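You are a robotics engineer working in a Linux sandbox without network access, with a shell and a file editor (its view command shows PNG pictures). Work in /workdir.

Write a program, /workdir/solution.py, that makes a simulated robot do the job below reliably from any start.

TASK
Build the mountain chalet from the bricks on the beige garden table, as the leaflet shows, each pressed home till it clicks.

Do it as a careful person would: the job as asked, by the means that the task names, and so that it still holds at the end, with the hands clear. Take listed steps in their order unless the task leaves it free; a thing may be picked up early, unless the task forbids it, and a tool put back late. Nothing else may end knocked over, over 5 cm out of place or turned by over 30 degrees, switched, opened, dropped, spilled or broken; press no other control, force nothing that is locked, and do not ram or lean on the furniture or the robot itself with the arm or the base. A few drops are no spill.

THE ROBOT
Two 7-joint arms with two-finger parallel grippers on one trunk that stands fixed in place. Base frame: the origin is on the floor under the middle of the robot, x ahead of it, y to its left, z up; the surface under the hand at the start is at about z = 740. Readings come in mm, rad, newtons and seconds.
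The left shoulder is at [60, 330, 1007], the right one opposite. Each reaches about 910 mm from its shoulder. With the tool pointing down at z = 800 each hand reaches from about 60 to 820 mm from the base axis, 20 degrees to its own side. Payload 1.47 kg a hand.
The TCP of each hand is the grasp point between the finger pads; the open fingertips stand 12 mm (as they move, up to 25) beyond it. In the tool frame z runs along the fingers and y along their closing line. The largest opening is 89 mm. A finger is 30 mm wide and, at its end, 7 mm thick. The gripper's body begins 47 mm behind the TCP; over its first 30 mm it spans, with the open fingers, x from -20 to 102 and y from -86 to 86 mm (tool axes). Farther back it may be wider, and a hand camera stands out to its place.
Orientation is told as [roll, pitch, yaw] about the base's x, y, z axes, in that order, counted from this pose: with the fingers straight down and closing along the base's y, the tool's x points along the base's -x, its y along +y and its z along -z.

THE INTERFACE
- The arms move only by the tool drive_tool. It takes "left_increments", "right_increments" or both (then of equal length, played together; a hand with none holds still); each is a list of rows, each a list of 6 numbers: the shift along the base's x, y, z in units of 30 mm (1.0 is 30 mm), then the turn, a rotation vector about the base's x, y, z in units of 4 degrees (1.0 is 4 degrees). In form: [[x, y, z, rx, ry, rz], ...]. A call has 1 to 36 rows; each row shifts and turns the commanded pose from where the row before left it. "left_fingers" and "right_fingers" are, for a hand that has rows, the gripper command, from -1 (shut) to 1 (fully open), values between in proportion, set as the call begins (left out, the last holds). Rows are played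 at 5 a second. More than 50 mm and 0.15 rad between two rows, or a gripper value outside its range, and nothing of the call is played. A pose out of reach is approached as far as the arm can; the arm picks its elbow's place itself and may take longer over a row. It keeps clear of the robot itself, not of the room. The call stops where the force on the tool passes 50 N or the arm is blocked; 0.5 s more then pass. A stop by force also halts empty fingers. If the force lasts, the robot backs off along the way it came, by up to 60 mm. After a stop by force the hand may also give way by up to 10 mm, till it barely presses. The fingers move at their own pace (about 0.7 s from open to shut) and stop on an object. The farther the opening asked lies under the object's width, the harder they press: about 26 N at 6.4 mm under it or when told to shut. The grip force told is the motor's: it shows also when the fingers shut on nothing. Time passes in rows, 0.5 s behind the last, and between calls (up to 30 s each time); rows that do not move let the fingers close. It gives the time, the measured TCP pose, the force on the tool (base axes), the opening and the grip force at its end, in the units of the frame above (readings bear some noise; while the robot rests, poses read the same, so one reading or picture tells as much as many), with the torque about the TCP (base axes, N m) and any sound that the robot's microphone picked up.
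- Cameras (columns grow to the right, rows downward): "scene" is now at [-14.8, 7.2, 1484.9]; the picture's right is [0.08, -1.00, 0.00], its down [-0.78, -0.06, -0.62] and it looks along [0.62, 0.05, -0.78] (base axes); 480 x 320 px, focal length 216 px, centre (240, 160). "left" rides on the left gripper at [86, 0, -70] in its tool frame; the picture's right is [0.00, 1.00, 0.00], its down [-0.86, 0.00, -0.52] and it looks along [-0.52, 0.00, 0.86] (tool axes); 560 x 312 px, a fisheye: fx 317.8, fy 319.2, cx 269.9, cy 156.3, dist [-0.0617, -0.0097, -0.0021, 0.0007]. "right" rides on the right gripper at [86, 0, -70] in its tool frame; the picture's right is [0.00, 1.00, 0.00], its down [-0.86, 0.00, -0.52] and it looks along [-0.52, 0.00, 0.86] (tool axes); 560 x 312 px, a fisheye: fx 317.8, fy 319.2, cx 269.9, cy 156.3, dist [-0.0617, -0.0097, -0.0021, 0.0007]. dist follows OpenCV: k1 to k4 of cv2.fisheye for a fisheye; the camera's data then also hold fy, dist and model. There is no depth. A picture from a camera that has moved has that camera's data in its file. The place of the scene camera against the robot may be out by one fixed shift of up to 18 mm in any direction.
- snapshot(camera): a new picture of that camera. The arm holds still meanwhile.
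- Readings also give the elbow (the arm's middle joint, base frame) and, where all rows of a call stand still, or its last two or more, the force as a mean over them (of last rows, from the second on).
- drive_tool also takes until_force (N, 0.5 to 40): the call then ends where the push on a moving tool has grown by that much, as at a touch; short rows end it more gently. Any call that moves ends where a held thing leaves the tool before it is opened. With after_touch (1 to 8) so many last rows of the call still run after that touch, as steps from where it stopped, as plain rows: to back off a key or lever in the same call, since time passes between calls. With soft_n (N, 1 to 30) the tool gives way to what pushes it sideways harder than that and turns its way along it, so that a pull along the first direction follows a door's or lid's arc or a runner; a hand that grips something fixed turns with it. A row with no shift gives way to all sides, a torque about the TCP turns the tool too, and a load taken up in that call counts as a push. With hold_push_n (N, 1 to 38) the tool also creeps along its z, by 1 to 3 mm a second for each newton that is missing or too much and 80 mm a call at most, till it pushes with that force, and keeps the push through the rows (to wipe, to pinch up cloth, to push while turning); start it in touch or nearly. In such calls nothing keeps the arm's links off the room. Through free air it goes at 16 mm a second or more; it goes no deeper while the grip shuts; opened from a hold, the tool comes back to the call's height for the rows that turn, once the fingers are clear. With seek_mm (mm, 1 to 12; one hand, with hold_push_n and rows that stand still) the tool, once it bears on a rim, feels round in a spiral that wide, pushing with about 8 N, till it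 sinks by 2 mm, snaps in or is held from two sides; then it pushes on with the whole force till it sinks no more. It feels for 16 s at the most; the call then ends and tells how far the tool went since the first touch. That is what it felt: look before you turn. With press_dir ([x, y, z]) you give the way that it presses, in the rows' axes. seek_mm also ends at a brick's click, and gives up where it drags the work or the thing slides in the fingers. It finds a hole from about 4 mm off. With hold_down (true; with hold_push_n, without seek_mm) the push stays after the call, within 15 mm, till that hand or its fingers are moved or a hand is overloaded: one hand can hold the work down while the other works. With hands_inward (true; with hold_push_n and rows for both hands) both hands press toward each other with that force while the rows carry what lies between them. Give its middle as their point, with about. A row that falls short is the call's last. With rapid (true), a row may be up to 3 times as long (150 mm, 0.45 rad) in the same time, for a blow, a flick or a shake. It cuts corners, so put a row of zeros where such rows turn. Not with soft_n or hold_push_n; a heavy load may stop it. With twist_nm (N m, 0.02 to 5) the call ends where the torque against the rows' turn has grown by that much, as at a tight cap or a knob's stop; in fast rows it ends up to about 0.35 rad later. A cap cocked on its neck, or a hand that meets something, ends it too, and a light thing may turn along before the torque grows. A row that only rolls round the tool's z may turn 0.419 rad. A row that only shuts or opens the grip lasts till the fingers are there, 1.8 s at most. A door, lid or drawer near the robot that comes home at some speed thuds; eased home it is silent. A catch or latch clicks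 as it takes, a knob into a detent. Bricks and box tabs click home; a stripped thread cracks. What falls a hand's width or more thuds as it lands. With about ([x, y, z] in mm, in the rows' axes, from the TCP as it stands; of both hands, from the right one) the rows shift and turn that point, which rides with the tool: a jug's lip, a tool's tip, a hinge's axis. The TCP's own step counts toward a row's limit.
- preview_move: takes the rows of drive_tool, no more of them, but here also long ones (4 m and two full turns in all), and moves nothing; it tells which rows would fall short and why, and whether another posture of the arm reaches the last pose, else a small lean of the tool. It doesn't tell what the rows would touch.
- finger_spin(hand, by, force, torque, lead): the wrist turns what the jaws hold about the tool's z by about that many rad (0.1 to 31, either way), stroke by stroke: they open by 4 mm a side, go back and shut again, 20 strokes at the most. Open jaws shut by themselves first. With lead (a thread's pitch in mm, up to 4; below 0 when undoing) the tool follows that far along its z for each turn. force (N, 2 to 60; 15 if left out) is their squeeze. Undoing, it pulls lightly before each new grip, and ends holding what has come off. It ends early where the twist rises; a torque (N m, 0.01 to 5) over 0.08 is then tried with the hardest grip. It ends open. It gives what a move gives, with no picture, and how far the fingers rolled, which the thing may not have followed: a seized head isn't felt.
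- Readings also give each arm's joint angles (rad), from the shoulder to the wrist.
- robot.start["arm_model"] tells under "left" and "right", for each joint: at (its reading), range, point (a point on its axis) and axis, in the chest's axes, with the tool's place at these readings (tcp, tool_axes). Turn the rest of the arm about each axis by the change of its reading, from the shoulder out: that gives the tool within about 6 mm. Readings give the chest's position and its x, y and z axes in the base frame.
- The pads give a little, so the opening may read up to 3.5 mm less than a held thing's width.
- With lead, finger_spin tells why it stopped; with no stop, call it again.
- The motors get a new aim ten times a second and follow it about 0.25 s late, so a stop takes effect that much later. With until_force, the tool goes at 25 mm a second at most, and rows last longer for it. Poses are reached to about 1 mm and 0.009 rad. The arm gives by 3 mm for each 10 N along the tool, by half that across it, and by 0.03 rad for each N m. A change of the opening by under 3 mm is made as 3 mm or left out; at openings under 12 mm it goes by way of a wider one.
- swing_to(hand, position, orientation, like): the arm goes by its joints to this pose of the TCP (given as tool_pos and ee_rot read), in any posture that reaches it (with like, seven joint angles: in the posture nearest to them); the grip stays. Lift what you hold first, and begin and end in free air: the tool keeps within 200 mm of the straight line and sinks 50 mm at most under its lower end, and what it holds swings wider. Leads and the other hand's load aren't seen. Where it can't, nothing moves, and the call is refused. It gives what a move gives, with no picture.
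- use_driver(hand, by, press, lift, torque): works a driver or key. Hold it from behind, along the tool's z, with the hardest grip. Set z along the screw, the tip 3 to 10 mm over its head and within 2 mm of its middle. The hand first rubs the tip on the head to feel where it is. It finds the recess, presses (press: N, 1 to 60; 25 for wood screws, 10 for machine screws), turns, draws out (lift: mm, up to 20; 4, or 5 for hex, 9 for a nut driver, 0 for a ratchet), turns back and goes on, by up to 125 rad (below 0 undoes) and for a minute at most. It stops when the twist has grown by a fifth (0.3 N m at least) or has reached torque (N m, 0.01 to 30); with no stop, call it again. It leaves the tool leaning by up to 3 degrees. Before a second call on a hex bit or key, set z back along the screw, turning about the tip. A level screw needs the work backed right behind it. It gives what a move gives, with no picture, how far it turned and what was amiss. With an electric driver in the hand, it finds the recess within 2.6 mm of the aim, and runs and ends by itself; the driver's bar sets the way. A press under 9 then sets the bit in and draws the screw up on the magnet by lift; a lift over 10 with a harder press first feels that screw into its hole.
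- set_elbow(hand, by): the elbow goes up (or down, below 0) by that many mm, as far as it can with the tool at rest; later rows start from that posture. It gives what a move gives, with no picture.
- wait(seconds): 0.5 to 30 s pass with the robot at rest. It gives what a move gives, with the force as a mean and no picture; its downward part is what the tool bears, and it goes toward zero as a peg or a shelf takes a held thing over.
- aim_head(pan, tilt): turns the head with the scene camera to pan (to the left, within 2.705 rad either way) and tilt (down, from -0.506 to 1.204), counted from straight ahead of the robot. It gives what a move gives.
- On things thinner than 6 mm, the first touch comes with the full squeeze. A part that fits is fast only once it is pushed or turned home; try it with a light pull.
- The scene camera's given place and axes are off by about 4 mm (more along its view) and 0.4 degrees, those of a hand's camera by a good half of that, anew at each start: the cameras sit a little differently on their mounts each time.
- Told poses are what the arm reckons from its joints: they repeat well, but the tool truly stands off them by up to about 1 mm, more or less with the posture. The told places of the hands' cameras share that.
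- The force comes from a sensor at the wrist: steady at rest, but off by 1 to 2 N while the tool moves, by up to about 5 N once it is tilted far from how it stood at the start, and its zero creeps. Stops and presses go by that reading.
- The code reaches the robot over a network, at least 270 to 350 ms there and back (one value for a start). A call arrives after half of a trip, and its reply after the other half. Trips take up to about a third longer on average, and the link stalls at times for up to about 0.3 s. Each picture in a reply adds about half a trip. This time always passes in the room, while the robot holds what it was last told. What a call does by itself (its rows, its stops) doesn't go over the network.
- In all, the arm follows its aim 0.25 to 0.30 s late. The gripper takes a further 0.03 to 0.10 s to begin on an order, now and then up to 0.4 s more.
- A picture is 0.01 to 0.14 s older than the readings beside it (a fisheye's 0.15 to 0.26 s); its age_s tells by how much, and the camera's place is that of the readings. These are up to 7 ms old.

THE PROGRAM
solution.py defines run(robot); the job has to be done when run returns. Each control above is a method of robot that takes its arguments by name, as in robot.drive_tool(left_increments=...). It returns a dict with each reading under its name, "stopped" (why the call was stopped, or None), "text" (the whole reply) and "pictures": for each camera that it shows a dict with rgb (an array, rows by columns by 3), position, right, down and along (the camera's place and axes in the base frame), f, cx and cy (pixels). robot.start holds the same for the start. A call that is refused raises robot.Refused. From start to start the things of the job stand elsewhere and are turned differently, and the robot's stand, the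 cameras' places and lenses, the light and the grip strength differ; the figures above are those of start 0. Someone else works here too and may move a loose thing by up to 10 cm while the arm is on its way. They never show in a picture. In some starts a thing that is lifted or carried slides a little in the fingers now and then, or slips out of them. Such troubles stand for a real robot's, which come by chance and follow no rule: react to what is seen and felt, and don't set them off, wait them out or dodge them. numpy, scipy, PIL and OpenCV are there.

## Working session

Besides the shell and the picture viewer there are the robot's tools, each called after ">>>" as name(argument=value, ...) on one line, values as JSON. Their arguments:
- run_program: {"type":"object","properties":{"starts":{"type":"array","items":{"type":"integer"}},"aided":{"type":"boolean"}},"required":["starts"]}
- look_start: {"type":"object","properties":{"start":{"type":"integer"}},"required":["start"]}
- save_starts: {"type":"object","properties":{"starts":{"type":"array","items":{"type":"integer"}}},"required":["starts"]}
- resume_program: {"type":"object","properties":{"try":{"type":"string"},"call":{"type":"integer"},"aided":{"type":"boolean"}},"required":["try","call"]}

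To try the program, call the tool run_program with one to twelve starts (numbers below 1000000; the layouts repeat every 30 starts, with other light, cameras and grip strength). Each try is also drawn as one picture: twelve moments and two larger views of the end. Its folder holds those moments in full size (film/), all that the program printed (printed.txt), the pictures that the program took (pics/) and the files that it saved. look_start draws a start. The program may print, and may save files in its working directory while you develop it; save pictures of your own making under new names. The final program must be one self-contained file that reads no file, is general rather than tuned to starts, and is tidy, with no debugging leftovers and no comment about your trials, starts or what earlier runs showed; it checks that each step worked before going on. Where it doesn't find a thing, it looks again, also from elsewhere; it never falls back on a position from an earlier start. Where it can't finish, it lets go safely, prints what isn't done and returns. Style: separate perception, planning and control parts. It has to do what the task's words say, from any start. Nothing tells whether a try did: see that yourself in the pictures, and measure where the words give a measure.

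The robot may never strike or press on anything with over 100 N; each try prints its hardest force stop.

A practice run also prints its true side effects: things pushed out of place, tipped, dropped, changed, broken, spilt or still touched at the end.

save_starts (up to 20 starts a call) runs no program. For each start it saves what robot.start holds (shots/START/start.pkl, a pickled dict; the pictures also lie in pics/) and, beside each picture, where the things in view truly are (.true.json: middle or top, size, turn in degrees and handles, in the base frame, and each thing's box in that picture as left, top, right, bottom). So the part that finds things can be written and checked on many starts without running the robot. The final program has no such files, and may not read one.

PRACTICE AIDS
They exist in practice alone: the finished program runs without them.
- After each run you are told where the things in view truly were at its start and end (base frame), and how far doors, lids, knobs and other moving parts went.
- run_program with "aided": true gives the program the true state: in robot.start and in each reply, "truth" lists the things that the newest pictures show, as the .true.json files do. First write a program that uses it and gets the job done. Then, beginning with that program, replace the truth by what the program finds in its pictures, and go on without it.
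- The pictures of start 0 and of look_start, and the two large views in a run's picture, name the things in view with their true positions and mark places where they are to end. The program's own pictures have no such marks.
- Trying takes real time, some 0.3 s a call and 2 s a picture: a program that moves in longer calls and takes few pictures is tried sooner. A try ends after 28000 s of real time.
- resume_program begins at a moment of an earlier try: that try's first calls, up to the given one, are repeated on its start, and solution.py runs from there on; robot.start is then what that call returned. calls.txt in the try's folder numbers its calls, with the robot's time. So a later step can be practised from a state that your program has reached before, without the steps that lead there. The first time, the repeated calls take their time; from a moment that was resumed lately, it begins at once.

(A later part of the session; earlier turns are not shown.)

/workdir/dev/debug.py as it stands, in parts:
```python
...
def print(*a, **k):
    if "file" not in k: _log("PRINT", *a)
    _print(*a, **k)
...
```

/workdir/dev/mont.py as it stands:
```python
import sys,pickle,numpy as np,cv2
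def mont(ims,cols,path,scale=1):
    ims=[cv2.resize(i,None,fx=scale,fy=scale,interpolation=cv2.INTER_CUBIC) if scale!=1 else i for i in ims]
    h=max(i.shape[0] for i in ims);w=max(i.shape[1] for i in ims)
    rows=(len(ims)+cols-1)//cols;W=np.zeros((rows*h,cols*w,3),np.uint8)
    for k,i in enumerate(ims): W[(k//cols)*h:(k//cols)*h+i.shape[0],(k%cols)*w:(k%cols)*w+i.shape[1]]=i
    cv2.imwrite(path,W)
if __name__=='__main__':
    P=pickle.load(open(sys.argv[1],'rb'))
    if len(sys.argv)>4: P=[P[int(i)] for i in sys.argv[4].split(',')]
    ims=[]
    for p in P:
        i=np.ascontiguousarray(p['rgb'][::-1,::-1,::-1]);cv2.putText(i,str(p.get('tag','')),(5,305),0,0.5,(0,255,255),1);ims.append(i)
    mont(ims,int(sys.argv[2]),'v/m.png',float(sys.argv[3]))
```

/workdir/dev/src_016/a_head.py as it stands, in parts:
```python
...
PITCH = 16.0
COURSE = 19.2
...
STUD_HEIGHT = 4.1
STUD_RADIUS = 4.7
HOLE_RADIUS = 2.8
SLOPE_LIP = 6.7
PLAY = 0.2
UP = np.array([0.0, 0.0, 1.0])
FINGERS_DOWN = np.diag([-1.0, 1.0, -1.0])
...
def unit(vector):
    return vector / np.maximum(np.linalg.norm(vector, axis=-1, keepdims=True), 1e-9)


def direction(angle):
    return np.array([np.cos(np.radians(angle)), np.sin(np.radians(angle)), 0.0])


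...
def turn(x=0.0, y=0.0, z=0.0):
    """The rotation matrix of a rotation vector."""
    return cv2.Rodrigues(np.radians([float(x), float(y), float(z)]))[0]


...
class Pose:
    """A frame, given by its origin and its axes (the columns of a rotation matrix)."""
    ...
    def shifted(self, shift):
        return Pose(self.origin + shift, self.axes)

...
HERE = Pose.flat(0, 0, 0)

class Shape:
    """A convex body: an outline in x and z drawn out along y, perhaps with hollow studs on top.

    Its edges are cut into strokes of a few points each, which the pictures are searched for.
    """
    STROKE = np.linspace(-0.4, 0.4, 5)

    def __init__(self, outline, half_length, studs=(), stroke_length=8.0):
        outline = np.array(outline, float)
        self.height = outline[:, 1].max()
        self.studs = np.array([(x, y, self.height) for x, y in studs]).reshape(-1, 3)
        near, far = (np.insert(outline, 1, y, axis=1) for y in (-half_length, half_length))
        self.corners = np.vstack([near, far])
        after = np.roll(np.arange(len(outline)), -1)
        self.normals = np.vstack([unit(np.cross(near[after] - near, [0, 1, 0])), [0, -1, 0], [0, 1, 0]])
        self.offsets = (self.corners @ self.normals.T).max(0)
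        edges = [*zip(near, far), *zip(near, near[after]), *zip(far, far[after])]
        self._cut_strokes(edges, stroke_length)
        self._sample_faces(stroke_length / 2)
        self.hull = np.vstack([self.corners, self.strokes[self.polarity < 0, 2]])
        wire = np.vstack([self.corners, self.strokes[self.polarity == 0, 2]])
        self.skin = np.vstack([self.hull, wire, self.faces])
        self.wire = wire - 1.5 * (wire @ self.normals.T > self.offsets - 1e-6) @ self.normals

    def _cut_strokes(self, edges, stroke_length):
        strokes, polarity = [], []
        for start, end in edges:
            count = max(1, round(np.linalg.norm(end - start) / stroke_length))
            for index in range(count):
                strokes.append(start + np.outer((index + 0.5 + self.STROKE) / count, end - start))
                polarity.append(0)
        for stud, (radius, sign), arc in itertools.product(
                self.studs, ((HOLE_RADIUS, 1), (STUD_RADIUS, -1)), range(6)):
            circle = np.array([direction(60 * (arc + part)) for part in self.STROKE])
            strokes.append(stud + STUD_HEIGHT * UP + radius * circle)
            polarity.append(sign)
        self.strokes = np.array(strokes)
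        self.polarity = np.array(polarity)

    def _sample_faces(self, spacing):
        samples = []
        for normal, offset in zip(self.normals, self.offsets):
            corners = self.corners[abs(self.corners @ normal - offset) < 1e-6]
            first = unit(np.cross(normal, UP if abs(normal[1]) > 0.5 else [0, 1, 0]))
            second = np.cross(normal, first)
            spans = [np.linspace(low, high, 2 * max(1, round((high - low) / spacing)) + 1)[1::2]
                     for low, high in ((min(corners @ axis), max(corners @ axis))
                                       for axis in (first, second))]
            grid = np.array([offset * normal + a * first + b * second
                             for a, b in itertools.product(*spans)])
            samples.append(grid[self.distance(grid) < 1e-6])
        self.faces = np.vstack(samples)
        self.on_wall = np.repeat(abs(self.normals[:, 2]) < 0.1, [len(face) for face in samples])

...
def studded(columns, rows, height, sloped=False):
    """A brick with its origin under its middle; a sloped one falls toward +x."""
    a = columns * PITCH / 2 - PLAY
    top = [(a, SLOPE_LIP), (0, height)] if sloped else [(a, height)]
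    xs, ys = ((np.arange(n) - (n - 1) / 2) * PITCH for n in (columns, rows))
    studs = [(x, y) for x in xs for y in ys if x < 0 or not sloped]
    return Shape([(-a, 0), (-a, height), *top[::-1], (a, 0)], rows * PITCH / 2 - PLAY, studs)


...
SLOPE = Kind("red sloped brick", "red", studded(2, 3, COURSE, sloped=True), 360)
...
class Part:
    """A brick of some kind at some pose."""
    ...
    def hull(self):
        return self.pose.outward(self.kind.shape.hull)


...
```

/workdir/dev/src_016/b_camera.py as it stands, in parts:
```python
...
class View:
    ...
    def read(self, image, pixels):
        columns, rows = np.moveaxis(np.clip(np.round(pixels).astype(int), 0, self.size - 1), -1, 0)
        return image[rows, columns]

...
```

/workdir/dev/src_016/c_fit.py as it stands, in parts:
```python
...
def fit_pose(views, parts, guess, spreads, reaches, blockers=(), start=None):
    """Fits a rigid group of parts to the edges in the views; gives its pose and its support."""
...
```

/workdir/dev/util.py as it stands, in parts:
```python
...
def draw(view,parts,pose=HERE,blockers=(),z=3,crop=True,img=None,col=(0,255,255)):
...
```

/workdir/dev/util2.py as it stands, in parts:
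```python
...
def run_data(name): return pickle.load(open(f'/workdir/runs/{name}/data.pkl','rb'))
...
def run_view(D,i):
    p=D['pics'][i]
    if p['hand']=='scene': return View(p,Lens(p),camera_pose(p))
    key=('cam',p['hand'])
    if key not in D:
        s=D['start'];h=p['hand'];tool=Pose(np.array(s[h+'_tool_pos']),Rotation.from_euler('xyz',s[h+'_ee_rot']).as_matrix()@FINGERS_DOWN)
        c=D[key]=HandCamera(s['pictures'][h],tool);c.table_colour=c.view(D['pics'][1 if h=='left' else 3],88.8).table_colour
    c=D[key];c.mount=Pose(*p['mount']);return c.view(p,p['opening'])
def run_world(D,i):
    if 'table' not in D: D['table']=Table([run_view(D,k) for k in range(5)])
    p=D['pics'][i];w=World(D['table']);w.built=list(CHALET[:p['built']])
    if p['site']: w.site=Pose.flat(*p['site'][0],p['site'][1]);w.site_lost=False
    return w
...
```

```bash
cd /workdir && echo "#### 104"; sed -n 632,660p runs/016_start104/log.txt | cut -c1-230; echo "#### 107"; sed -n 218,250p runs/016_start107/log.txt | cut -c1-230; echo "#### 109"; sed -n 748,845p runs/016_start109/log.txt | cut -c1-230
```

```text
#### 104
  route l [541.4 329.  850.7] h-247 tw-67 ln0 st415 n3 0.0s
    t634 n13 d[-35.6 234.4 -15.5] -> l [540.6 329.4 851.8] h-247 tw-67 ln0 st414 F[-0.5  0.1  0.3] op88.4 q[-21, 12, 21, -62]  
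  PIC 76 left
  observe 0.3s n4 lostFalse new: ['red[541, 331] m1.80 d194']
MOVE red sloped brick [540.5 330.7 740. ] y-67.3 grip l [541.1 329.3 770.7] h-247 tw-67 ln0 st405 op62 slop0.0 -> seat 12 l [643.6  89.9 834.7] h-184 tw19 ln0 st560 0.0s
== pick
  route l [541.1 329.3 802.7] h-247 tw-67 ln0 st407 n3 0.0s
    t637 n5 d[  0.5  -0.1 -49.1] -> l [541.2 328.3 802.2] h-247 tw-67 ln0 st409 F[-0.4  0.1  0.1] op61.6 q[-19, 18, 20, -60]  
    t639 n8 d[ -0.1   1.  -31.5] -> l [540.9 329.9 770.4] h-247 tw-67 ln0 st405 F[-0.6  0.   0.3] op61.6 q[-18, 22, 18, -58] 6.0 
    t642 n3 d[0. 0. 0.] -> l [540.9 329.9 770.6] h-247 tw-67 ln0 st405 F[-0.6  0.2  0.5] op47.6 q[-18, 22, 18, -58]  
== fill
  route l [647.1  89.6 866.7] h-184 tw18 ln0 st568 n3 0.1s
    t643 n22 d[ 106.2 -240.3   96.1] -> l [541.4 329.2 897.2] h-247 tw-67 ln0 st427 F[-1.   0.3  0.1] op36.8 q[-21, 7, 21, -65]  ['stopped in row 6 (left hand): the held thing left the tool; the commanded pose is now the measured 
PRINT red sloped brick: the brick has slipped out of the fingers
== back_off
    t645 n3 d[0. 0. 0.] -> l [541.  329.6 897.1] h-247 tw-67 ln0 st428 F[-0.8  0.   0.1] op46.4 q[-21, 7, 21, -65]  
    t647 n6 d[-0.  -0.1 32. ] -> l [541.6 328.9 929.1] h-247 tw-67 ln0 st439 F[-0.5  0.   0.1] op46.4 q[-21, 5, 21, -65]  
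  route l [533.1 349.1 890. ] h-247 tw-69 ln0 st418 n3 0.0s
    t649 n5 d[ -8.5  20.2 -39.1] -> l [533.2 349.5 890.6] h-247 tw-70 ln0 st418 F[-0.4 -0.2  0.3] op88.8 q[-22, 6, 20, -67]  
  PIC 77 left TRUE red sloped brick [565.0, 325.0, 752.0] y-87.0 tilt0;
  observe 0.3s n4 lostFalse new: ['red[566, 325] m1.78 d219', 'red[623, 438] m1.76 d275']
MOVE red sloped brick [565.8 324.8 740. ] y-87.3 grip l [565.9 323.3 770.7] h-267 tw-87 ln0 st430 op62 slop0.0 -> seat 12 l [643.6  89.9 834.7] h-184 tw19 ln0 st560 0.0s
== pick
  route l [565.9 323.3 802.7] h-267 tw-87 ln0 st432 n3 0.0s
    t652 n6 d[ 32.7 -26.2 -87.9] -> l [565.7 323.2 802.3] h-267 tw-87 ln0 st431 F[-0.8 -0.1  0.1] op61.6 q[-19, 22, 21, -78]  
    t655 n8 d[  0.2   0.1 -31.6] -> l [565.4 323.2 770.9] h-267 tw-87 ln0 st431 F[-0.6  0.1  0.3] op61.6 q[-18, 26, 19, -77] 6.0 
    t657 n3 d[0. 0. 0.] -> l [565.4 323.2 771.1] h-267 tw-87 ln0 st431 F[-0.8 -0.1  0.3] op47.6 q[-18, 26, 19, -77]  
== fill
  route l [647.1  89.6 866.7] h-184 tw18 ln0 st568 n3 0.1s
#### 107
  route l [660.    0.  850.7] h-221 tw-12 ln0 st615 n3 0.0s
    t268 n20 d[ 360.3 -479.8 -148.4] -> l [659.8   0.3 851.7] h-221 tw-12 ln0 st616 F[-0.4 -0.2 -0.1] op88.3 q[23, 52, 10, -8]  
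  PIC 29 left TRUE blue brick [661.0, 0.0, 752.0] y-131.0 tilt0;
  observe 0.4s n13 lostFalse new: ['red[547, 116] m1.71 d301', 'blue[660, 1] m1.84 d194', 'small[673, -93] m1.88 d998']
MOVE blue brick [660.5   0.9 740. ] y138.9 grip l [660.5   0.9 770.7] h-221 tw-12 ln0 st609 op62 slop0.0 -> seat 3 l [672.9 139.2 796.3] h-180 tw18 ln0 st567 0.0s
== pick
  route l [660.5   0.9 802.7] h-221 tw-12 ln0 st610 n3 0.0s
    t271 n5 d[  0.7   0.6 -49. ] -> l [660.8   0.7 802.6] h-221 tw-13 ln0 st610 F[-0.3 -0.1  0.2] op61.7 q[23, 55, 10, -9]  
    t273 n8 d[ -0.3   0.2 -31.9] -> l [660.9   0.8 770.6] h-221 tw-12 ln0 st609 F[-0.3 -0.1  0.1] op61.7 q[23, 57, 10, -8] 6.0 
    t275 n3 d[0. 0. 0.] -> l [661.    0.8 770.9] h-221 tw-12 ln0 st609 F[-0.4 -0.2  0.1] op47.5 q[23, 57, 10, -8]  
== fill
  route l [672.9 139.2 828.3] h-180 tw18 ln0 st570 n3 0.0s
    t278 n12 d[ 11.9 138.4  57.4] -> l [669.9 106.4 822.4] h-190 tw10 ln0 st576 F[-0.8 -0.1 -0.2] op0.0 q[17, 44, 4, 12]  ['stopped in row 9 (left hand): the held thing left the tool; the commanded pose is now the measured one']
PRINT blue brick: the brick has slipped out of the fingers
== back_off
    t279 n3 d[0. 0. 0.] -> l [669.9 106.3 822.5] h-190 tw10 ln0 st577 F[-0.7 -0.3 -0.1] op10.1 q[17, 44, 4, 12]  
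    t281 n6 d[ 0.  0. 32.] -> l [669.7 106.7 854.2] h-190 tw10 ln0 st580 F[-0.6 -0.3 -0.3] op10.1 q[17, 42, 4, 12]  
  route l [650.2 109.9 890. ] h-190 tw10 ln0 st569 n3 0.0s
    t283 n5 d[-19.5   3.2  35.8] -> l [650.  109.2 890.4] h-190 tw11 ln0 st569 F[-0.5 -0.1 -0.2] op88.3 q[17, 35, 4, 12]  
  PIC 30 left TRUE blue brick [662.0, 56.0, 752.0] y-127.0 tilt0;
  observe 0.6s n13 lostFalse new: ['red[547, 115] m1.71 d284', 'red[596, 358] m1.64 d367', 'blue[662, 57] m1.76 d228', 'brown[454, -187] m1.48 d449', 'white[637, 287] m1.62 d303', 'small[672, -94] m1.69 d290']
MOVE blue brick [661.6  56.6 740. ] y143.0 grip l [661.6  56.6 770.7] h-217 tw-13 ln0 st585 op62 slop0.0 -> seat 3 l [672.9 139.2 796.3] h-180 tw18 ln0 st567 0.0s
== pick
  route l [661.6  56.6 802.7] h-217 tw-13 ln0 st586 n3 0.0s
    t287 n7 d[ 11.6 -52.6 -87.7] -> l [661.7  56.9 802.8] h-217 tw-12 ln0 st587 F[-0.4 -0.1 -0.1] op61.7 q[19, 48, 9, -8]  
    t289 n8 d[ -0.1  -0.3 -32.1] -> l [661.6  56.9 770.3] h-217 tw-12 ln0 st584 F[-0.7 -0.3 -0.3] op61.7 q[19, 51, 9, -8] 6.0 
    t291 n3 d[0. 0. 0.] -> l [661.6  56.8 770.6] h-217 tw-12 ln0 st584 F[-0.7 -0.3 -0.2] op47.5 q[19, 51, 9, -8]  
== fill
  route l [672.9 139.2 828.3] h-180 tw18 ln0 st570 n3 0.0s
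    t294 n12 d[11.3 82.4 57.7] -> l [672.5 138.8 828. ] h-180 tw18 ln0 st570 F[-0.1 -0.3 -0.4] op47.5 q[16, 42, 1, 18]  
  PIC 31 left TRUE blue brick [673.0, 139.0, 809.0] y-90.0 tilt0;
  held d[-0.34  0.09 -0.23 -0.02 -0.01  0.03] sup0.78 0.1s
  track [672.7 147.3 740.2] y-179.5 tilt0.03 sup0.84 agr0.93 shown0.79 moved[-0.09  0.02  0.24  0.02] 0.1s
#### 109
    t783 swing l [299.8 480.4 999.5] h85 tw-127 ln0 st318 q[ -18.  -39.  -11.  145.   -8.   74. -119.] real 2799 None
  route r [578.7 120.8 850.7] h-212 tw-73 ln0 st618 n3 0.0s
    t790 n28 d[ 280.2  601.1 -149.5] -> r [578.3 119.9 849.9] h-212 tw-73 ln0 st618 F[-0.1  0.3 -0.1] op88.4 q[34, 53, 12, 78]  
  PIC 89 right TRUE red sloped brick [582.0, 120.0, 752.0] y148.0 tilt0;
  observe 0.3s n2 lostFalse new: ['red[581, 120] m1.73 d190', 'small[579, 27] m1.73 d192']
MOVE red sloped brick [581.5 120.5 740. ] y147.6 grip r [580.2 121.3 770.7] h-212 tw-73 ln0 st613 op62 slop0.0 -> seat 14 r [656.8 -76.  853.9] h-2 tw155 ln0 st580 0.0s
== pick
  route r [580.2 121.3 802.7] h-212 tw-73 ln0 st614 n3 0.0s
    t792 n5 d[  1.9   1.4 -47.2] -> r [580.9 120.8 802.7] h-212 tw-73 ln0 st613 F[ 0.   0.3 -0.5] op61.5 q[34, 56, 12, 78]  
    t795 n8 d[ -0.7   0.5 -32. ] -> r [579.5 121.5 770.8] h-212 tw-73 ln0 st613 F[-0.1  0.2 -0.2] op61.5 q[35, 58, 11, 78] 6.0 
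    t797 n3 d[0. 0. 0.] -> r [579.5 121.4 771.4] h-213 tw-74 ln0 st614 F[-0.2  0.1  0. ] op47.6 q[35, 59, 11, 78]  
== fill
  route r [660.3 -76.2 885.9] h-2 tw155 ln0 st589 n3 0.1s
    t800 n43 d[  80.8 -197.6  114.5] -> r [600.1  72.8 916.1] h-161 tw-18 ln0 st618 F[ 0.2  0.4 -0.3] op0.0 q[25, 48, 23, 25]  ['heard: thud', 'stopped in row 15 (right hand): the held thing left the tool; the commanded pose is no
PRINT red sloped brick: the brick has slipped out of the fingers
== back_off
    t802 n3 d[0. 0. 0.] -> r [599.6  73.3 916.1] h-161 tw-18 ln0 st619 F[-0.1  0.3 -0.4] op9.9 q[25, 48, 22, 25]  
    t804 n6 d[ 0.1  0.  32. ] -> r [600.5  72.2 947.9] h-161 tw-18 ln0 st627 F[ 0.   0.6 -0.4] op9.9 q[26, 48, 22, 24]  
  route r [582.6  66.8 890. ] h-161 tw-18 ln0 st595 n3 0.0s
    t806 n5 d[-17.9  -5.4 -57.9] -> r [581.8  67.  890.5] h-161 tw-18 ln0 st593 F[-0.2  0.4 -0.3] op88.7 q[23, 43, 23, 26]  
  PIC 90 right TRUE red sloped brick [608.0, 126.0, 746.0] y10.0 tilt140;
  observe 0.3s n2 lostFalse new: ['red[610, 127] m1.29 d305', 'small[579, 27] m1.71 d237']
MOVE red sloped brick [609.6 127.4 740. ] y9.3 grip l [609.6 127.4 770.7] h9 tw-150 ln0 st510 op62 slop0 -> stage l [580.  120.  770.7] h-51 tw151 ln0 st485 0.0s
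  route r [ 300. -480. 1000.] h-85 tw127 ln0 st317 n3 0.0s
    t812 n20 d[-281.8 -547.   109.5] -> r [ 299.7 -480.   999.1] h-85 tw127 ln0 st316 F[-0.1  0.5 -0.1] op88.7 q[-18, -40, -11, -120]  
    t812 swing r [ 299.7 -480.   999.1] h-85 tw127 ln0 st316 q[ -18.  -40.  -11.  145.   -7.   74. -120.] real 2911 None
  route l [609.6 127.4 850.7] h9 tw-150 ln0 st518 n3 0.0s
    t816 n19 d[ 309.8 -353.  -148.8] -> l [610.7 126.3 850.6] h9 tw-150 ln0 st519 F[-0.1  0.3  0.3] op88.7 q[15, 29, 7, -148]  
  PIC 91 left
  observe 0.3s n2 lostFalse new: ['red[606, 126] m1.27 d280', 'small[578, 27] m1.73 d197']
MOVE red sloped brick [606.3 126.2 740. ] y-171.8 grip r [604.8 125.9 770.7] h-172 tw-32 ln0 st634 op62 slop0.0 -> seat 14 r [656.8 -76.  853.9] h-2 tw155 ln0 st580 0.0s
  route l [ 300.  480. 1000.] h85 tw-127 ln0 st317 n3 0.0s
    t822 n19 d[-310.7  353.7  149.4] -> l [299.8 480.8 999.4] h85 tw-127 ln0 st317 F[0.1 0.2 0.4] op88.4 q[-17, -40, -12, -119]  
    t822 swing l [299.8 480.8 999.4] h85 tw-127 ln0 st317 q[ -17.  -40.  -12.  145.   -8.   74. -119.] real 2954 None
  route r [601.7 123.4 850.7] h-172 tw-32 ln0 st637 n3 0.0s
    t827 n22 d[ 302.   603.4 -148.4] -> r [601.8 123.6 850.7] h-172 tw-32 ln0 st637 F[ 0.2  0.6 -0.3] op88.7 q[33, 61, 18, 37]  
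  PIC 92 right
  search [639.7 -83.5 740.4] y-2.0 sup0.75 agr0.83 shown0.72 2.1s
  observe 2.4s n2 lostFalse new: ['red[611, 127] m1.28 d272', 'small[579, 27] m1.58 d341']
MOVE red sloped brick [610.7 127.  740. ] y10.9 grip l [610.7 127.  770.7] h11 tw-149 ln0 st511 op62 slop0 -> stage l [580.  120.  770.7] h-49 tw153 ln0 st485 0.0s
  route r [ 300. -480. 1000.] h-85 tw127 ln0 st317 n3 0.0s
    t836 n22 d[-301.8 -603.6  149.3] -> r [ 299.8 -480.1 1000.7] h-85 tw127 ln0 st317 F[ 0.   0.7 -0.3] op88.7 q[-21, -39, -8, -121]  
    t836 swing r [ 299.8 -480.1 1000.7] h-85 tw127 ln0 st317 q[ -21.  -39.   -8.  145.   -6.   74. -121.] real 3012 None
  route l [610.7 127.  850.7] h11 tw-149 ln0 st519 n3 0.0s
    t840 n19 d[ 310.9 -353.8 -148.7] -> l [610.2 127.  850.1] h11 tw-149 ln0 st518 F[-0.2  0.   0.4] op88.4 q[14, 29, 7, -146]  
  PIC 93 left
  observe 0.3s n2 lostFalse new: ['red[611, 127] m1.27 d284', 'small[578, 27] m1.80 d196']
MOVE red sloped brick [610.6 126.9 740. ] y11.4 grip l [610.6 126.9 770.7] h11 tw-148 ln0 st511 op62 slop0 -> stage l [580.  120.  770.7] h-49 tw153 ln0 st485 0.0s
== pick
  route l [610.6 126.9 802.7] h11 tw-148 ln0 st513 n3 0.0s
    t843 n5 d[  0.4  -0.1 -47.4] -> l [610.7 127.  803.2] h11 tw-149 ln0 st513 F[-0.1  0.2  0.5] op61.5 q[14, 34, 7, -145]  
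    t846 n8 d[ -0.1  -0.1 -32.5] -> l [611.  126.5 771.3] h12 tw-148 ln0 st511 F[ 0.  -0.1  0.5] op61.5 q[14, 37, 7, -144] 6.0 
    t847 n3 d[0. 0. 0.] -> l [611.1 127.  771.7] h12 tw-148 ln0 st512 F[-0.1  0.2  0.4] op47.9 q[14, 37, 7, -144]  
== set_down
  route l [580.  120.  788.7] h-49 tw153 ln0 st486 n3 0.0s
    t851 n52 d[-31.1  -7.   17. ] -> l [601.8 123.8 804.2] h-261 tw-60 ln0 st506 F[0.1 0.2 0.4] op0.0 q[29, 32, -9, -65]  ['stopped in row 17 (left hand): the held thing left the tool; the commanded pose is now the measured one']
PRINT red sloped brick: the brick has slipped out of the fingers
== back_off
    t853 n3 d[0. 0. 0.] -> l [601.9 124.  804.1] h-261 tw-60 ln0 st506 F[0.1 0.2 0.4] op9.9 q[28, 32, -9, -65]  
    t855 n6 d[ 0.1  0.1 32. ] -> l [601.9 124.1 836.3] h-261 tw-60 ln0 st510 F[ 0.  -0.1  0.2] op9.9 q[29, 30, -9, -64]  
  route l [598.6 143.5 890. ] h-261 tw-62 ln0 st511 n3 0.0s
    t857 n5 d[-3.3 19.4 53.7] -> l [598.4 143.6 890. ] h-261 tw-62 ln0 st511 F[-0.2  0.   0.5] op88.7 q[27, 23, -10, -65]  
  PIC 94 left
  observe 0.3s n2 lostFalse new: ['red[607, 132] m1.32 d279']
MOVE red sloped brick [606.7 132.4 740. ] y82.8 grip l [606.7 132.4 770.7] h83 tw-77 ln0 st505 op62 slop0 -> stage l [580.  120.  770.7] h83 tw-75 ln0 st485 0.0s
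== pick
  route l [606.7 132.4 802.7] h83 tw-77 ln0 st507 n3 0.0s
    t860 n6 d[  8.3 -11.2 -87.3] -> l [606.7 132.  802.5] h83 tw-77 ln0 st507 F[0.2 0.3 0.6] op61.9 q[25, 33, -5, -80]  
    t862 n8 d[  0.    0.4 -31.8] -> l [607.2 132.5 770.9] h83 tw-77 ln0 st506 F[0.2 0.3 0.8] op61.9 q[24, 36, -5, -80] 6.0 
    t864 n3 d[0. 0. 0.] -> l [607.2 132.6 771.3] h83 tw-77 ln0 st505 F[0.  0.3 0.7] op47.6 q[24, 36, -5, -80]  
== set_down
  route l [580.  120.  788.7] h83 tw-75 ln0 st486 n3 0.0s
    t867 n10 d[-27.2 -12.6  17.4] -> l [579.3 120.7 788.2] h83 tw-75 ln0 st485 F[0.1 0.2 0.4] op47.6 q[27, 31, -6, -78]  
    t869 n6 d[  0.7  -0.7 -20.5] -> l [579.9 119.8 771.4] h83 tw-75 ln0 st484 F[0.  0.2 1.3] op47.6 q[27, 33, -6, -78] 3.5 ["stopped in row 6 (left hand): the force on the tool changed by as much as was asked; the commanded pose n
    t871 n3 d[0. 0. 0.] -> l [580.1 119.8 771.4] h83 tw-75 ln0 st485 F[0.  0.2 0.9] op61.9 q[27, 33, -6, -78]  
    t873 n6 d[-0.1 -0.1 32. ] -> l [579.9 119.4 803.3] h83 tw-75 ln0 st487 F[-0.1  0.1  0.6] op61.9 q[27, 29, -6, -78]  
MOVE red sloped brick [580. 120. 740.] y82.8 grip r [580.2 121.5 770.7] h83 tw-138 ln0 st613 op62 slop0.0 -> seat 14 r [656.8 -76.  853.9] h-2 tw155 ln0 st580 0.0s
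  route l [ 300.  480. 1000.] h85 tw-127 ln0 st317 n3 0.0s
    t878 n17 d[-279.9  360.6  196.7] -> l [300.  480.7 999.8] h85 tw-127 ln0 st317 F[0.1 0.1 0.6] op61.9 q[-1, -43, -24, -110]  
    t878 swing l [300.  480.7 999.8] h85 tw-127 ln0 st317 q[  -1.  -43.  -24.  144.  -16.   77. -110.] real 3188 None
  route r [580.2 121.5 850.7] h83 tw-138 ln0 st619 n3 0.0s
    t887 n37 d[ 280.4  601.6 -150. ] -> r [578.4 121.5 850.8] h83 tw-138 ln0 st618 F[-0.3  0.3  0. ] op88.7 q[28, 55, 25, 147]  
  PIC 95 right TRUE red sloped brick [580.0, 118.0, 746.0] y83.0 tilt140;
  observe 0.3s n2 lostFalse new: ['red[580, 120] m1.27 d278']
MOVE red sloped brick [580.3 120.  740. ] y82.7 grip r [580.5 121.5 770.7] h83 tw-138 ln0 st613 op62 slop0.0 -> seat 14 r [656.8 -76.  853.9] h-2 tw155 ln0 st580 0.0s
== pick
  route r [580.5 121.5 802.7] h83 tw-138 ln0 st615 n3 0.0s
    t889 n5 d[  2.1  -0.  -48.1] -> r [580.7 121.3 802.6] h83 tw-138 ln0 st614 F[-0.3  0.3 -0.3] op61.9 q[27, 58, 26, 149]  
    t892 n8 d[ -0.2   0.2 -31.9] -> r [580.6 121.6 770.6] h82 tw-139 ln0 st615 F[-0.4  0.5 -0.2] op61.9 q[27, 61, 25, 149] 6.0 
    t894 n3 d[0. 0. 0.] -> r [580.5 121.6 770.7] h82 tw-139 ln0 st614 F[-0.3  0.5 -0.1] op47.6 q[27, 61, 25, 149]  
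== fill
  route r [660.3 -76.2 885.9] h-2 tw155 ln0 st589 n3 0.1s
    t906 n52 d[  79.8 -197.8  115.2] -> r [660.7 -74.5 886.1] h-2 tw155 ln0 st590 F[ 0.   0.3 -0.2] op47.6 q[-13, 60, 66, -131]  
  PIC 96 right TRUE red sloped brick [658.0, -75.0, 859.0] y-2.0 tilt141;
  held d[-0.12 -0.07  1.41 -0.01 -0.    0.  ] sup0.36 0.4s
PRINT red sloped brick: the brick in the hand cannot be made out
== back_off
    t909 n6 d[-0.1 -0.1 32. ] -> r [660.8 -74.9 918.3] h-2 tw155 ln0 st597 F[ 0.   0.5 -0.4] op47.6 q[-12, 58, 67, -132]  
```

```bash
cd /workdir/dev && cat util.py && python util2.py 016_start109 90,91,92,94 2 1
```

```text
import sys,pickle,glob,types,json,time
sys.path.insert(0,'/workdir/dev')
from mont import mont
src=''.join(open(f).read() for f in sorted(glob.glob('/workdir/src/[a-z]_*.py')))
open('/workdir/dev/_all.py','w').write(src)
from _all import *
np.set_printoptions(precision=2,suppress=True,linewidth=170)
_L={}
def mount_of(start,h):
    tool=Pose(np.array(start[h+'_tool_pos']),Rotation.from_euler('xyz',start[h+'_ee_rot']).as_matrix()@FINGERS_DOWN)
    return tool.inverse()@camera_pose(start['pictures'][h])
def mkview(p,start,corr=None,opening=None,tc=None):
    key=(p['f'],p['cx'])
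    if key not in _L:_L[key]=Lens(p)
    cam=camera_pose(p)
    if 'dist' not in p: return View(p,_L[key],cam)
    m=mount_of(start,p['hand']);tool=cam@m.inverse()
    if corr is not None: cam=tool@m.nudged(corr)
    return View(p,_L[key],cam,tool,p.get('opening',opening) if opening is None else opening,tc)
def kind_of(t):
    n=t['name']
    if 'plate' in n:return PLATE
    if 'sloped' in n:return SLOPE
    if 'two-by-two' in n:return CHIMNEY
    return {k.colour:k for k in (GREY,BROWN,WHITE,BLUE,YELLOW)}[n.split()[0]]
def part_of(t):
    k=kind_of(t);return Part(k,Pose.flat(*t['centre'][:2],TABLE_Z,t['yaw']+(90 if k.shape is BRICK else 0)))
def draw(view,parts,pose=HERE,blockers=(),z=3,crop=True,img=None,col=(0,255,255)):
    im=cv2.resize((255*np.clip(view.rgb/200,0,1)**0.7).astype(np.uint8)[...,::-1].copy(),None,fx=z,fy=z,interpolation=cv2.INTER_CUBIC) if img is None else img
    tr=Track(view,parts,pose,blockers)
    if len(tr.strokes)==0: return im
    uv=(view.project(pose.outward(tr.strokes))+0.5)*z-0.5
    for s in uv: cv2.polylines(im,[np.round(s[1:4]*16).astype(np.int32)],False,col,1,cv2.LINE_AA,4)
    if crop:
        a=np.maximum(uv.reshape(-1,2).min(0)-25,0).astype(int);b=(uv.reshape(-1,2).max(0)+25).astype(int)
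        im=im[a[1]:b[1],a[0]:b[0]][::-1,::-1].copy()
    return im
PAL=np.array([(120,170,200),(128,128,128),(20,50,100),(0,0,255),(0,220,255),(0,160,0),(255,0,0),(255,0,255)],np.uint8)
def load(s): return pickle.load(open(glob.glob(f'/workdir/runs/011_start{s}/data.pkl')[0],'rb'))
```

View /workdir/v/m.png

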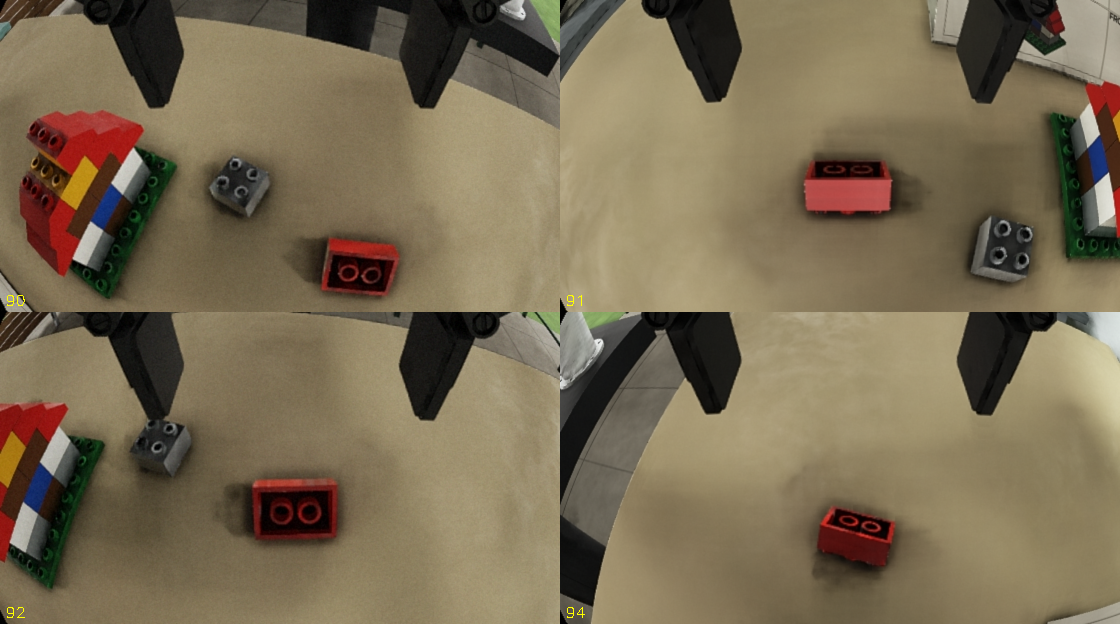

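```bash
cd /workdir/dev && cat > t30.py <<'EOF'
from util2 import *
D=run_data('016_start109'); s=D['start']
m=s['arm_model']['left']
print(m.keys() if isinstance(m,dict) else type(m))
for j in m['joints']: print({k:np.round(v,2).tolist() if not isinstance(v,str) else v for k,v in j.items()})
print({k:v for k,v in m.items() if k!='joints'})
w=run_world(D,90); print(w.table.outline.min(0),w.table.outline.max(0)); print(w.table.leaflet.pose.origin)
EOF
python t30.py; ls
```

```text
dict_keys(['at', 'range', 'point', 'axis', 'slides', 'tcp', 'tool_axes'])
_all.py
build.py
calib.pkl
cam.py
collect.py
colstat.py
debug.py
explore_lib.py
fills.sh
fillset.py
kin.py
mont.py
o1.txt
o2.txt
presses.py
rows31.pkl
rows37.pkl
solution_013.py
solution_016.py
src_016
t1.py
t10.py
t11.py
t12.py
t13.py
t14.py
t2.py
t20.py
t21.py
t22.py
t23.py
t24.py
t25.py
t26.py
t27.py
t28.py
t29.py
t3.py
t30.py
t4.py
t5.py
t6.py
t7.py
t7b.py
t8.py
t9.py
util.py
util2.pyTraceback (most recent call last):
  File "/workdir/dev/t30.py", line 5, in <module>
    for j in m['joints']: print({k:np.round(v,2).tolist() if not isinstance(v,str) else v for k,v in j.items()})
             ~^^^^^^^^^^
KeyError: 'joints'
```

```bash
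cd /workdir/dev && cat kin.py && cat > t30.py <<'EOF'
from util2 import *
D=run_data('016_start109'); s=D['start']
m=s['arm_model']['left']
for k,v in m.items(): print(k,np.round(v,2).tolist())
w=run_world(D,90); print(w.table.outline.min(0),w.table.outline.max(0)); print(w.table.leaflet.pose.origin)
EOF
python t30.py
```

```text
import numpy as np
from scipy.spatial.transform import Rotation as Rot
def rot(ax,a):
    x,y,z=ax;K=np.array([[0,-z,y],[z,0,-x],[-y,x,0]]);return np.eye(3)+np.sin(a)*K+(1-np.cos(a))*K@K
class Kin:
    def __init__(s,start,hand):
        m=start['arm_model'][hand]; s.at=np.array(m['at']); s.rng=np.array(m['range'])
        s.pt=np.array(m['point'])+np.array(start['chest position']); s.ax=np.array(m['axis']); s.ax/=np.linalg.norm(s.ax,axis=1)[:,None]
        s.tcp=np.array(m['tcp'])+np.array(start['chest position']); s.R=np.array(m['tool_axes']).T
    def fk(s,q):
        R=np.eye(3);t=np.zeros(3);P=[];A=[]
        for i in range(7):
            P.append(R@s.pt[i]+t);A.append(R@s.ax[i])
            r=rot(s.ax[i],q[i]-s.at[i]); t=t+R@(s.pt[i]-r@s.pt[i]);R=R@r
        return R@s.tcp+t,R@s.R,np.array(P),np.array(A)
at [1.13, -0.36, -0.72, 1.98, -0.23, 1.44, -2.66]
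range [[-3.05, 3.05], [-2.02, 2.06], [-3.05, 3.05], [-0.05, 3.16], [-3.05, 3.05], [-1.66, 3.11], [-3.05, 3.05]]
point [[60.0, 330.0, 0.0], [60.0, 330.0, 0.0], [16.9, 422.3, 274.7], [63.9, 403.2, 288.5], [381.9, 257.1, 316.9], [381.9, 257.1, 316.9], [449.2, 221.9, 219.8]]
axis [[0.0, 0.0, -1.0], [0.91, 0.42, 0.0], [0.15, -0.32, -0.94], [0.42, 0.88, -0.23], [-0.88, 0.46, 0.14], [0.46, 0.89, -0.0], [0.0, -0.0, 1.0]]Traceback (most recent call last):
  File "/workdir/dev/t30.py", line 4, in <module>
    for k,v in m.items(): print(k,np.round(v,2).tolist())
                                  ~~~~~~~~^^^^^
    return _wrapfunc(a, 'round', decimals=decimals, out=out)
    return _wrapit(obj, method, *args, **kwds)
    result = getattr(arr, method)(*args, **kwds)
numpy._core._exceptions._UFuncOutputCastingError: Cannot cast ufunc 'multiply' output from dtype('float64') to dtype('bool') with casting rule 'same_kind'
```

```bash
cd /workdir && python - <<'EOF'
import re
p='src/a_head.py'; s=open(p).read()
s=s.replace('''HOLE_RADIUS = 2.8
''','''HOLE_RADIUS = 2.8
TUBE_RADII = (4.6, 6.5)
WALL = 2.9
''')
old=s[s.index('class Shape:'):s.index('    def _sample_faces')]
new='''class Shape:
    """A convex body: an outline in x and z drawn out along y, perhaps with studs on top and tubes below.

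    Its edges are cut into strokes of a few points each, which the pictures are searched for. A
    stroke's polarity tells which of its sides is the darker one, where that is known.
    """
    STROKE = np.linspace(-0.4, 0.4, 5)

    def __init__(self, outline, half_length, studs=(), tubes=(), stroke_length=8.0):
        outline = np.array(outline, float)
        self.height = outline[:, 1].max()
        self.studs = np.array([(x, y, self.height) for x, y in studs]).reshape(-1, 3)
        near, far = (np.insert(outline, 1, y, axis=1) for y in (-half_length, half_length))
        self.corners = np.vstack([near, far])
        after = np.roll(np.arange(len(outline)), -1)
        self.normals = np.vstack([unit(np.cross(near[after] - near, [0, 1, 0])), [0, -1, 0], [0, 1, 0]])
        self.offsets = (self.corners @ self.normals.T).max(0)
        edges = self._lines([*zip(near, far), *zip(near, near[after]), *zip(far, far[after])], stroke_length)
        tops = self.studs + STUD_HEIGHT * UP
        rims = self._rings(tops, STUD_RADIUS)
        groups = [(edges, 0), (rims, -1), (self._rings(tops, HOLE_RADIUS), 1)]
        if len(tubes):
            hollow = (self.corners.max(0) - WALL) * np.array([(1, 1, 0), (1, -1, 0), (-1, -1, 0), (-1, 1, 0)])
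            groups += [(self._lines(zip(hollow, np.roll(hollow, -1, axis=0)), stroke_length), 1)]
            groups += [(self._rings(tubes, radius)[:, ::-1], sign) for radius, sign in zip(TUBE_RADII, (1, -1))]
        self.strokes = np.vstack([strokes for strokes, _ in groups])
        self.polarity = np.concatenate([np.full(len(strokes), sign) for strokes, sign in groups])
        self._sample_faces(stroke_length / 2)
        self.hull = np.vstack([self.corners, rims[:, 2]])
        wire = np.vstack([self.corners, edges[:, 2]])
        self.skin = np.vstack([self.hull, wire, self.faces])
        self.wire = wire - 1.5 * (wire @ self.normals.T > self.offsets - 1e-6) @ self.normals

    def _lines(self, ends, stroke_length):
        strokes = []
        for start, end in ends:
            count = max(1, round(np.linalg.norm(end - start) / stroke_length))
            strokes += [start + np.outer((index + 0.5 + self.STROKE) / count, end - start) for index in range(count)]
        return np.array(strokes)

    def _rings(self, centres, radius):
        arcs = np.array([[direction(60 * (arc + part)) for part in self.STROKE] for arc in range(6)])
        return (np.reshape(centres, (-1, 1, 1, 3)) + radius * arcs).reshape(-1, len(self.STROKE), 3)

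'''
s=s.replace(old,new)
s=s.replace('''    return Shape([(-a, 0), (-a, height), *top[::-1], (a, 0)], rows * PITCH / 2 - PLAY, studs)
''','''    tubes = [(x - PITCH / 2, y - PITCH / 2, 0) for x in xs[1:] for y in ys[1:] if height == COURSE]
    return Shape([(-a, 0), (-a, height), *top[::-1], (a, 0)], rows * PITCH / 2 - PLAY, studs, tubes)
''')
open(p,'w').write(s)
EOF
cd dev && cat > t31.py <<'EOF'
from util2 import *
D=run_data('016_start109')
vs=[run_view(D,i) for i in (90,91,92,93)]
g=Pose(np.array([608,126,746.]),turn(z=10)@turn(y=139.5)); g=g.shifted(-g.axes[:,2]*11.6)
p,s=fit_pose(vs,[Part(SLOPE,HERE)],g,(4,4,4,8,8,8),(4,2.5,1.5,1)); p,s=fit_pose(vs,[Part(SLOPE,HERE)],p,(4,4,4,8,8,8),(1.5,1,.8))
print(p.origin,p.tilt,p.yaw,s,Part(SLOPE,p).hull[:,2].min())
ims=[cv2.resize(draw(v,[Part(SLOPE,HERE)],p,z=5),(500,380)) for v in vs[:3]]
mont(ims,3,'/workdir/v/m.png',1)
EOF
python t31.py
```

```text
[600.99 125.28 754.04] 143.06437665891872 -170.6737731356121 0.2726072179614648 737.0245385120454
```

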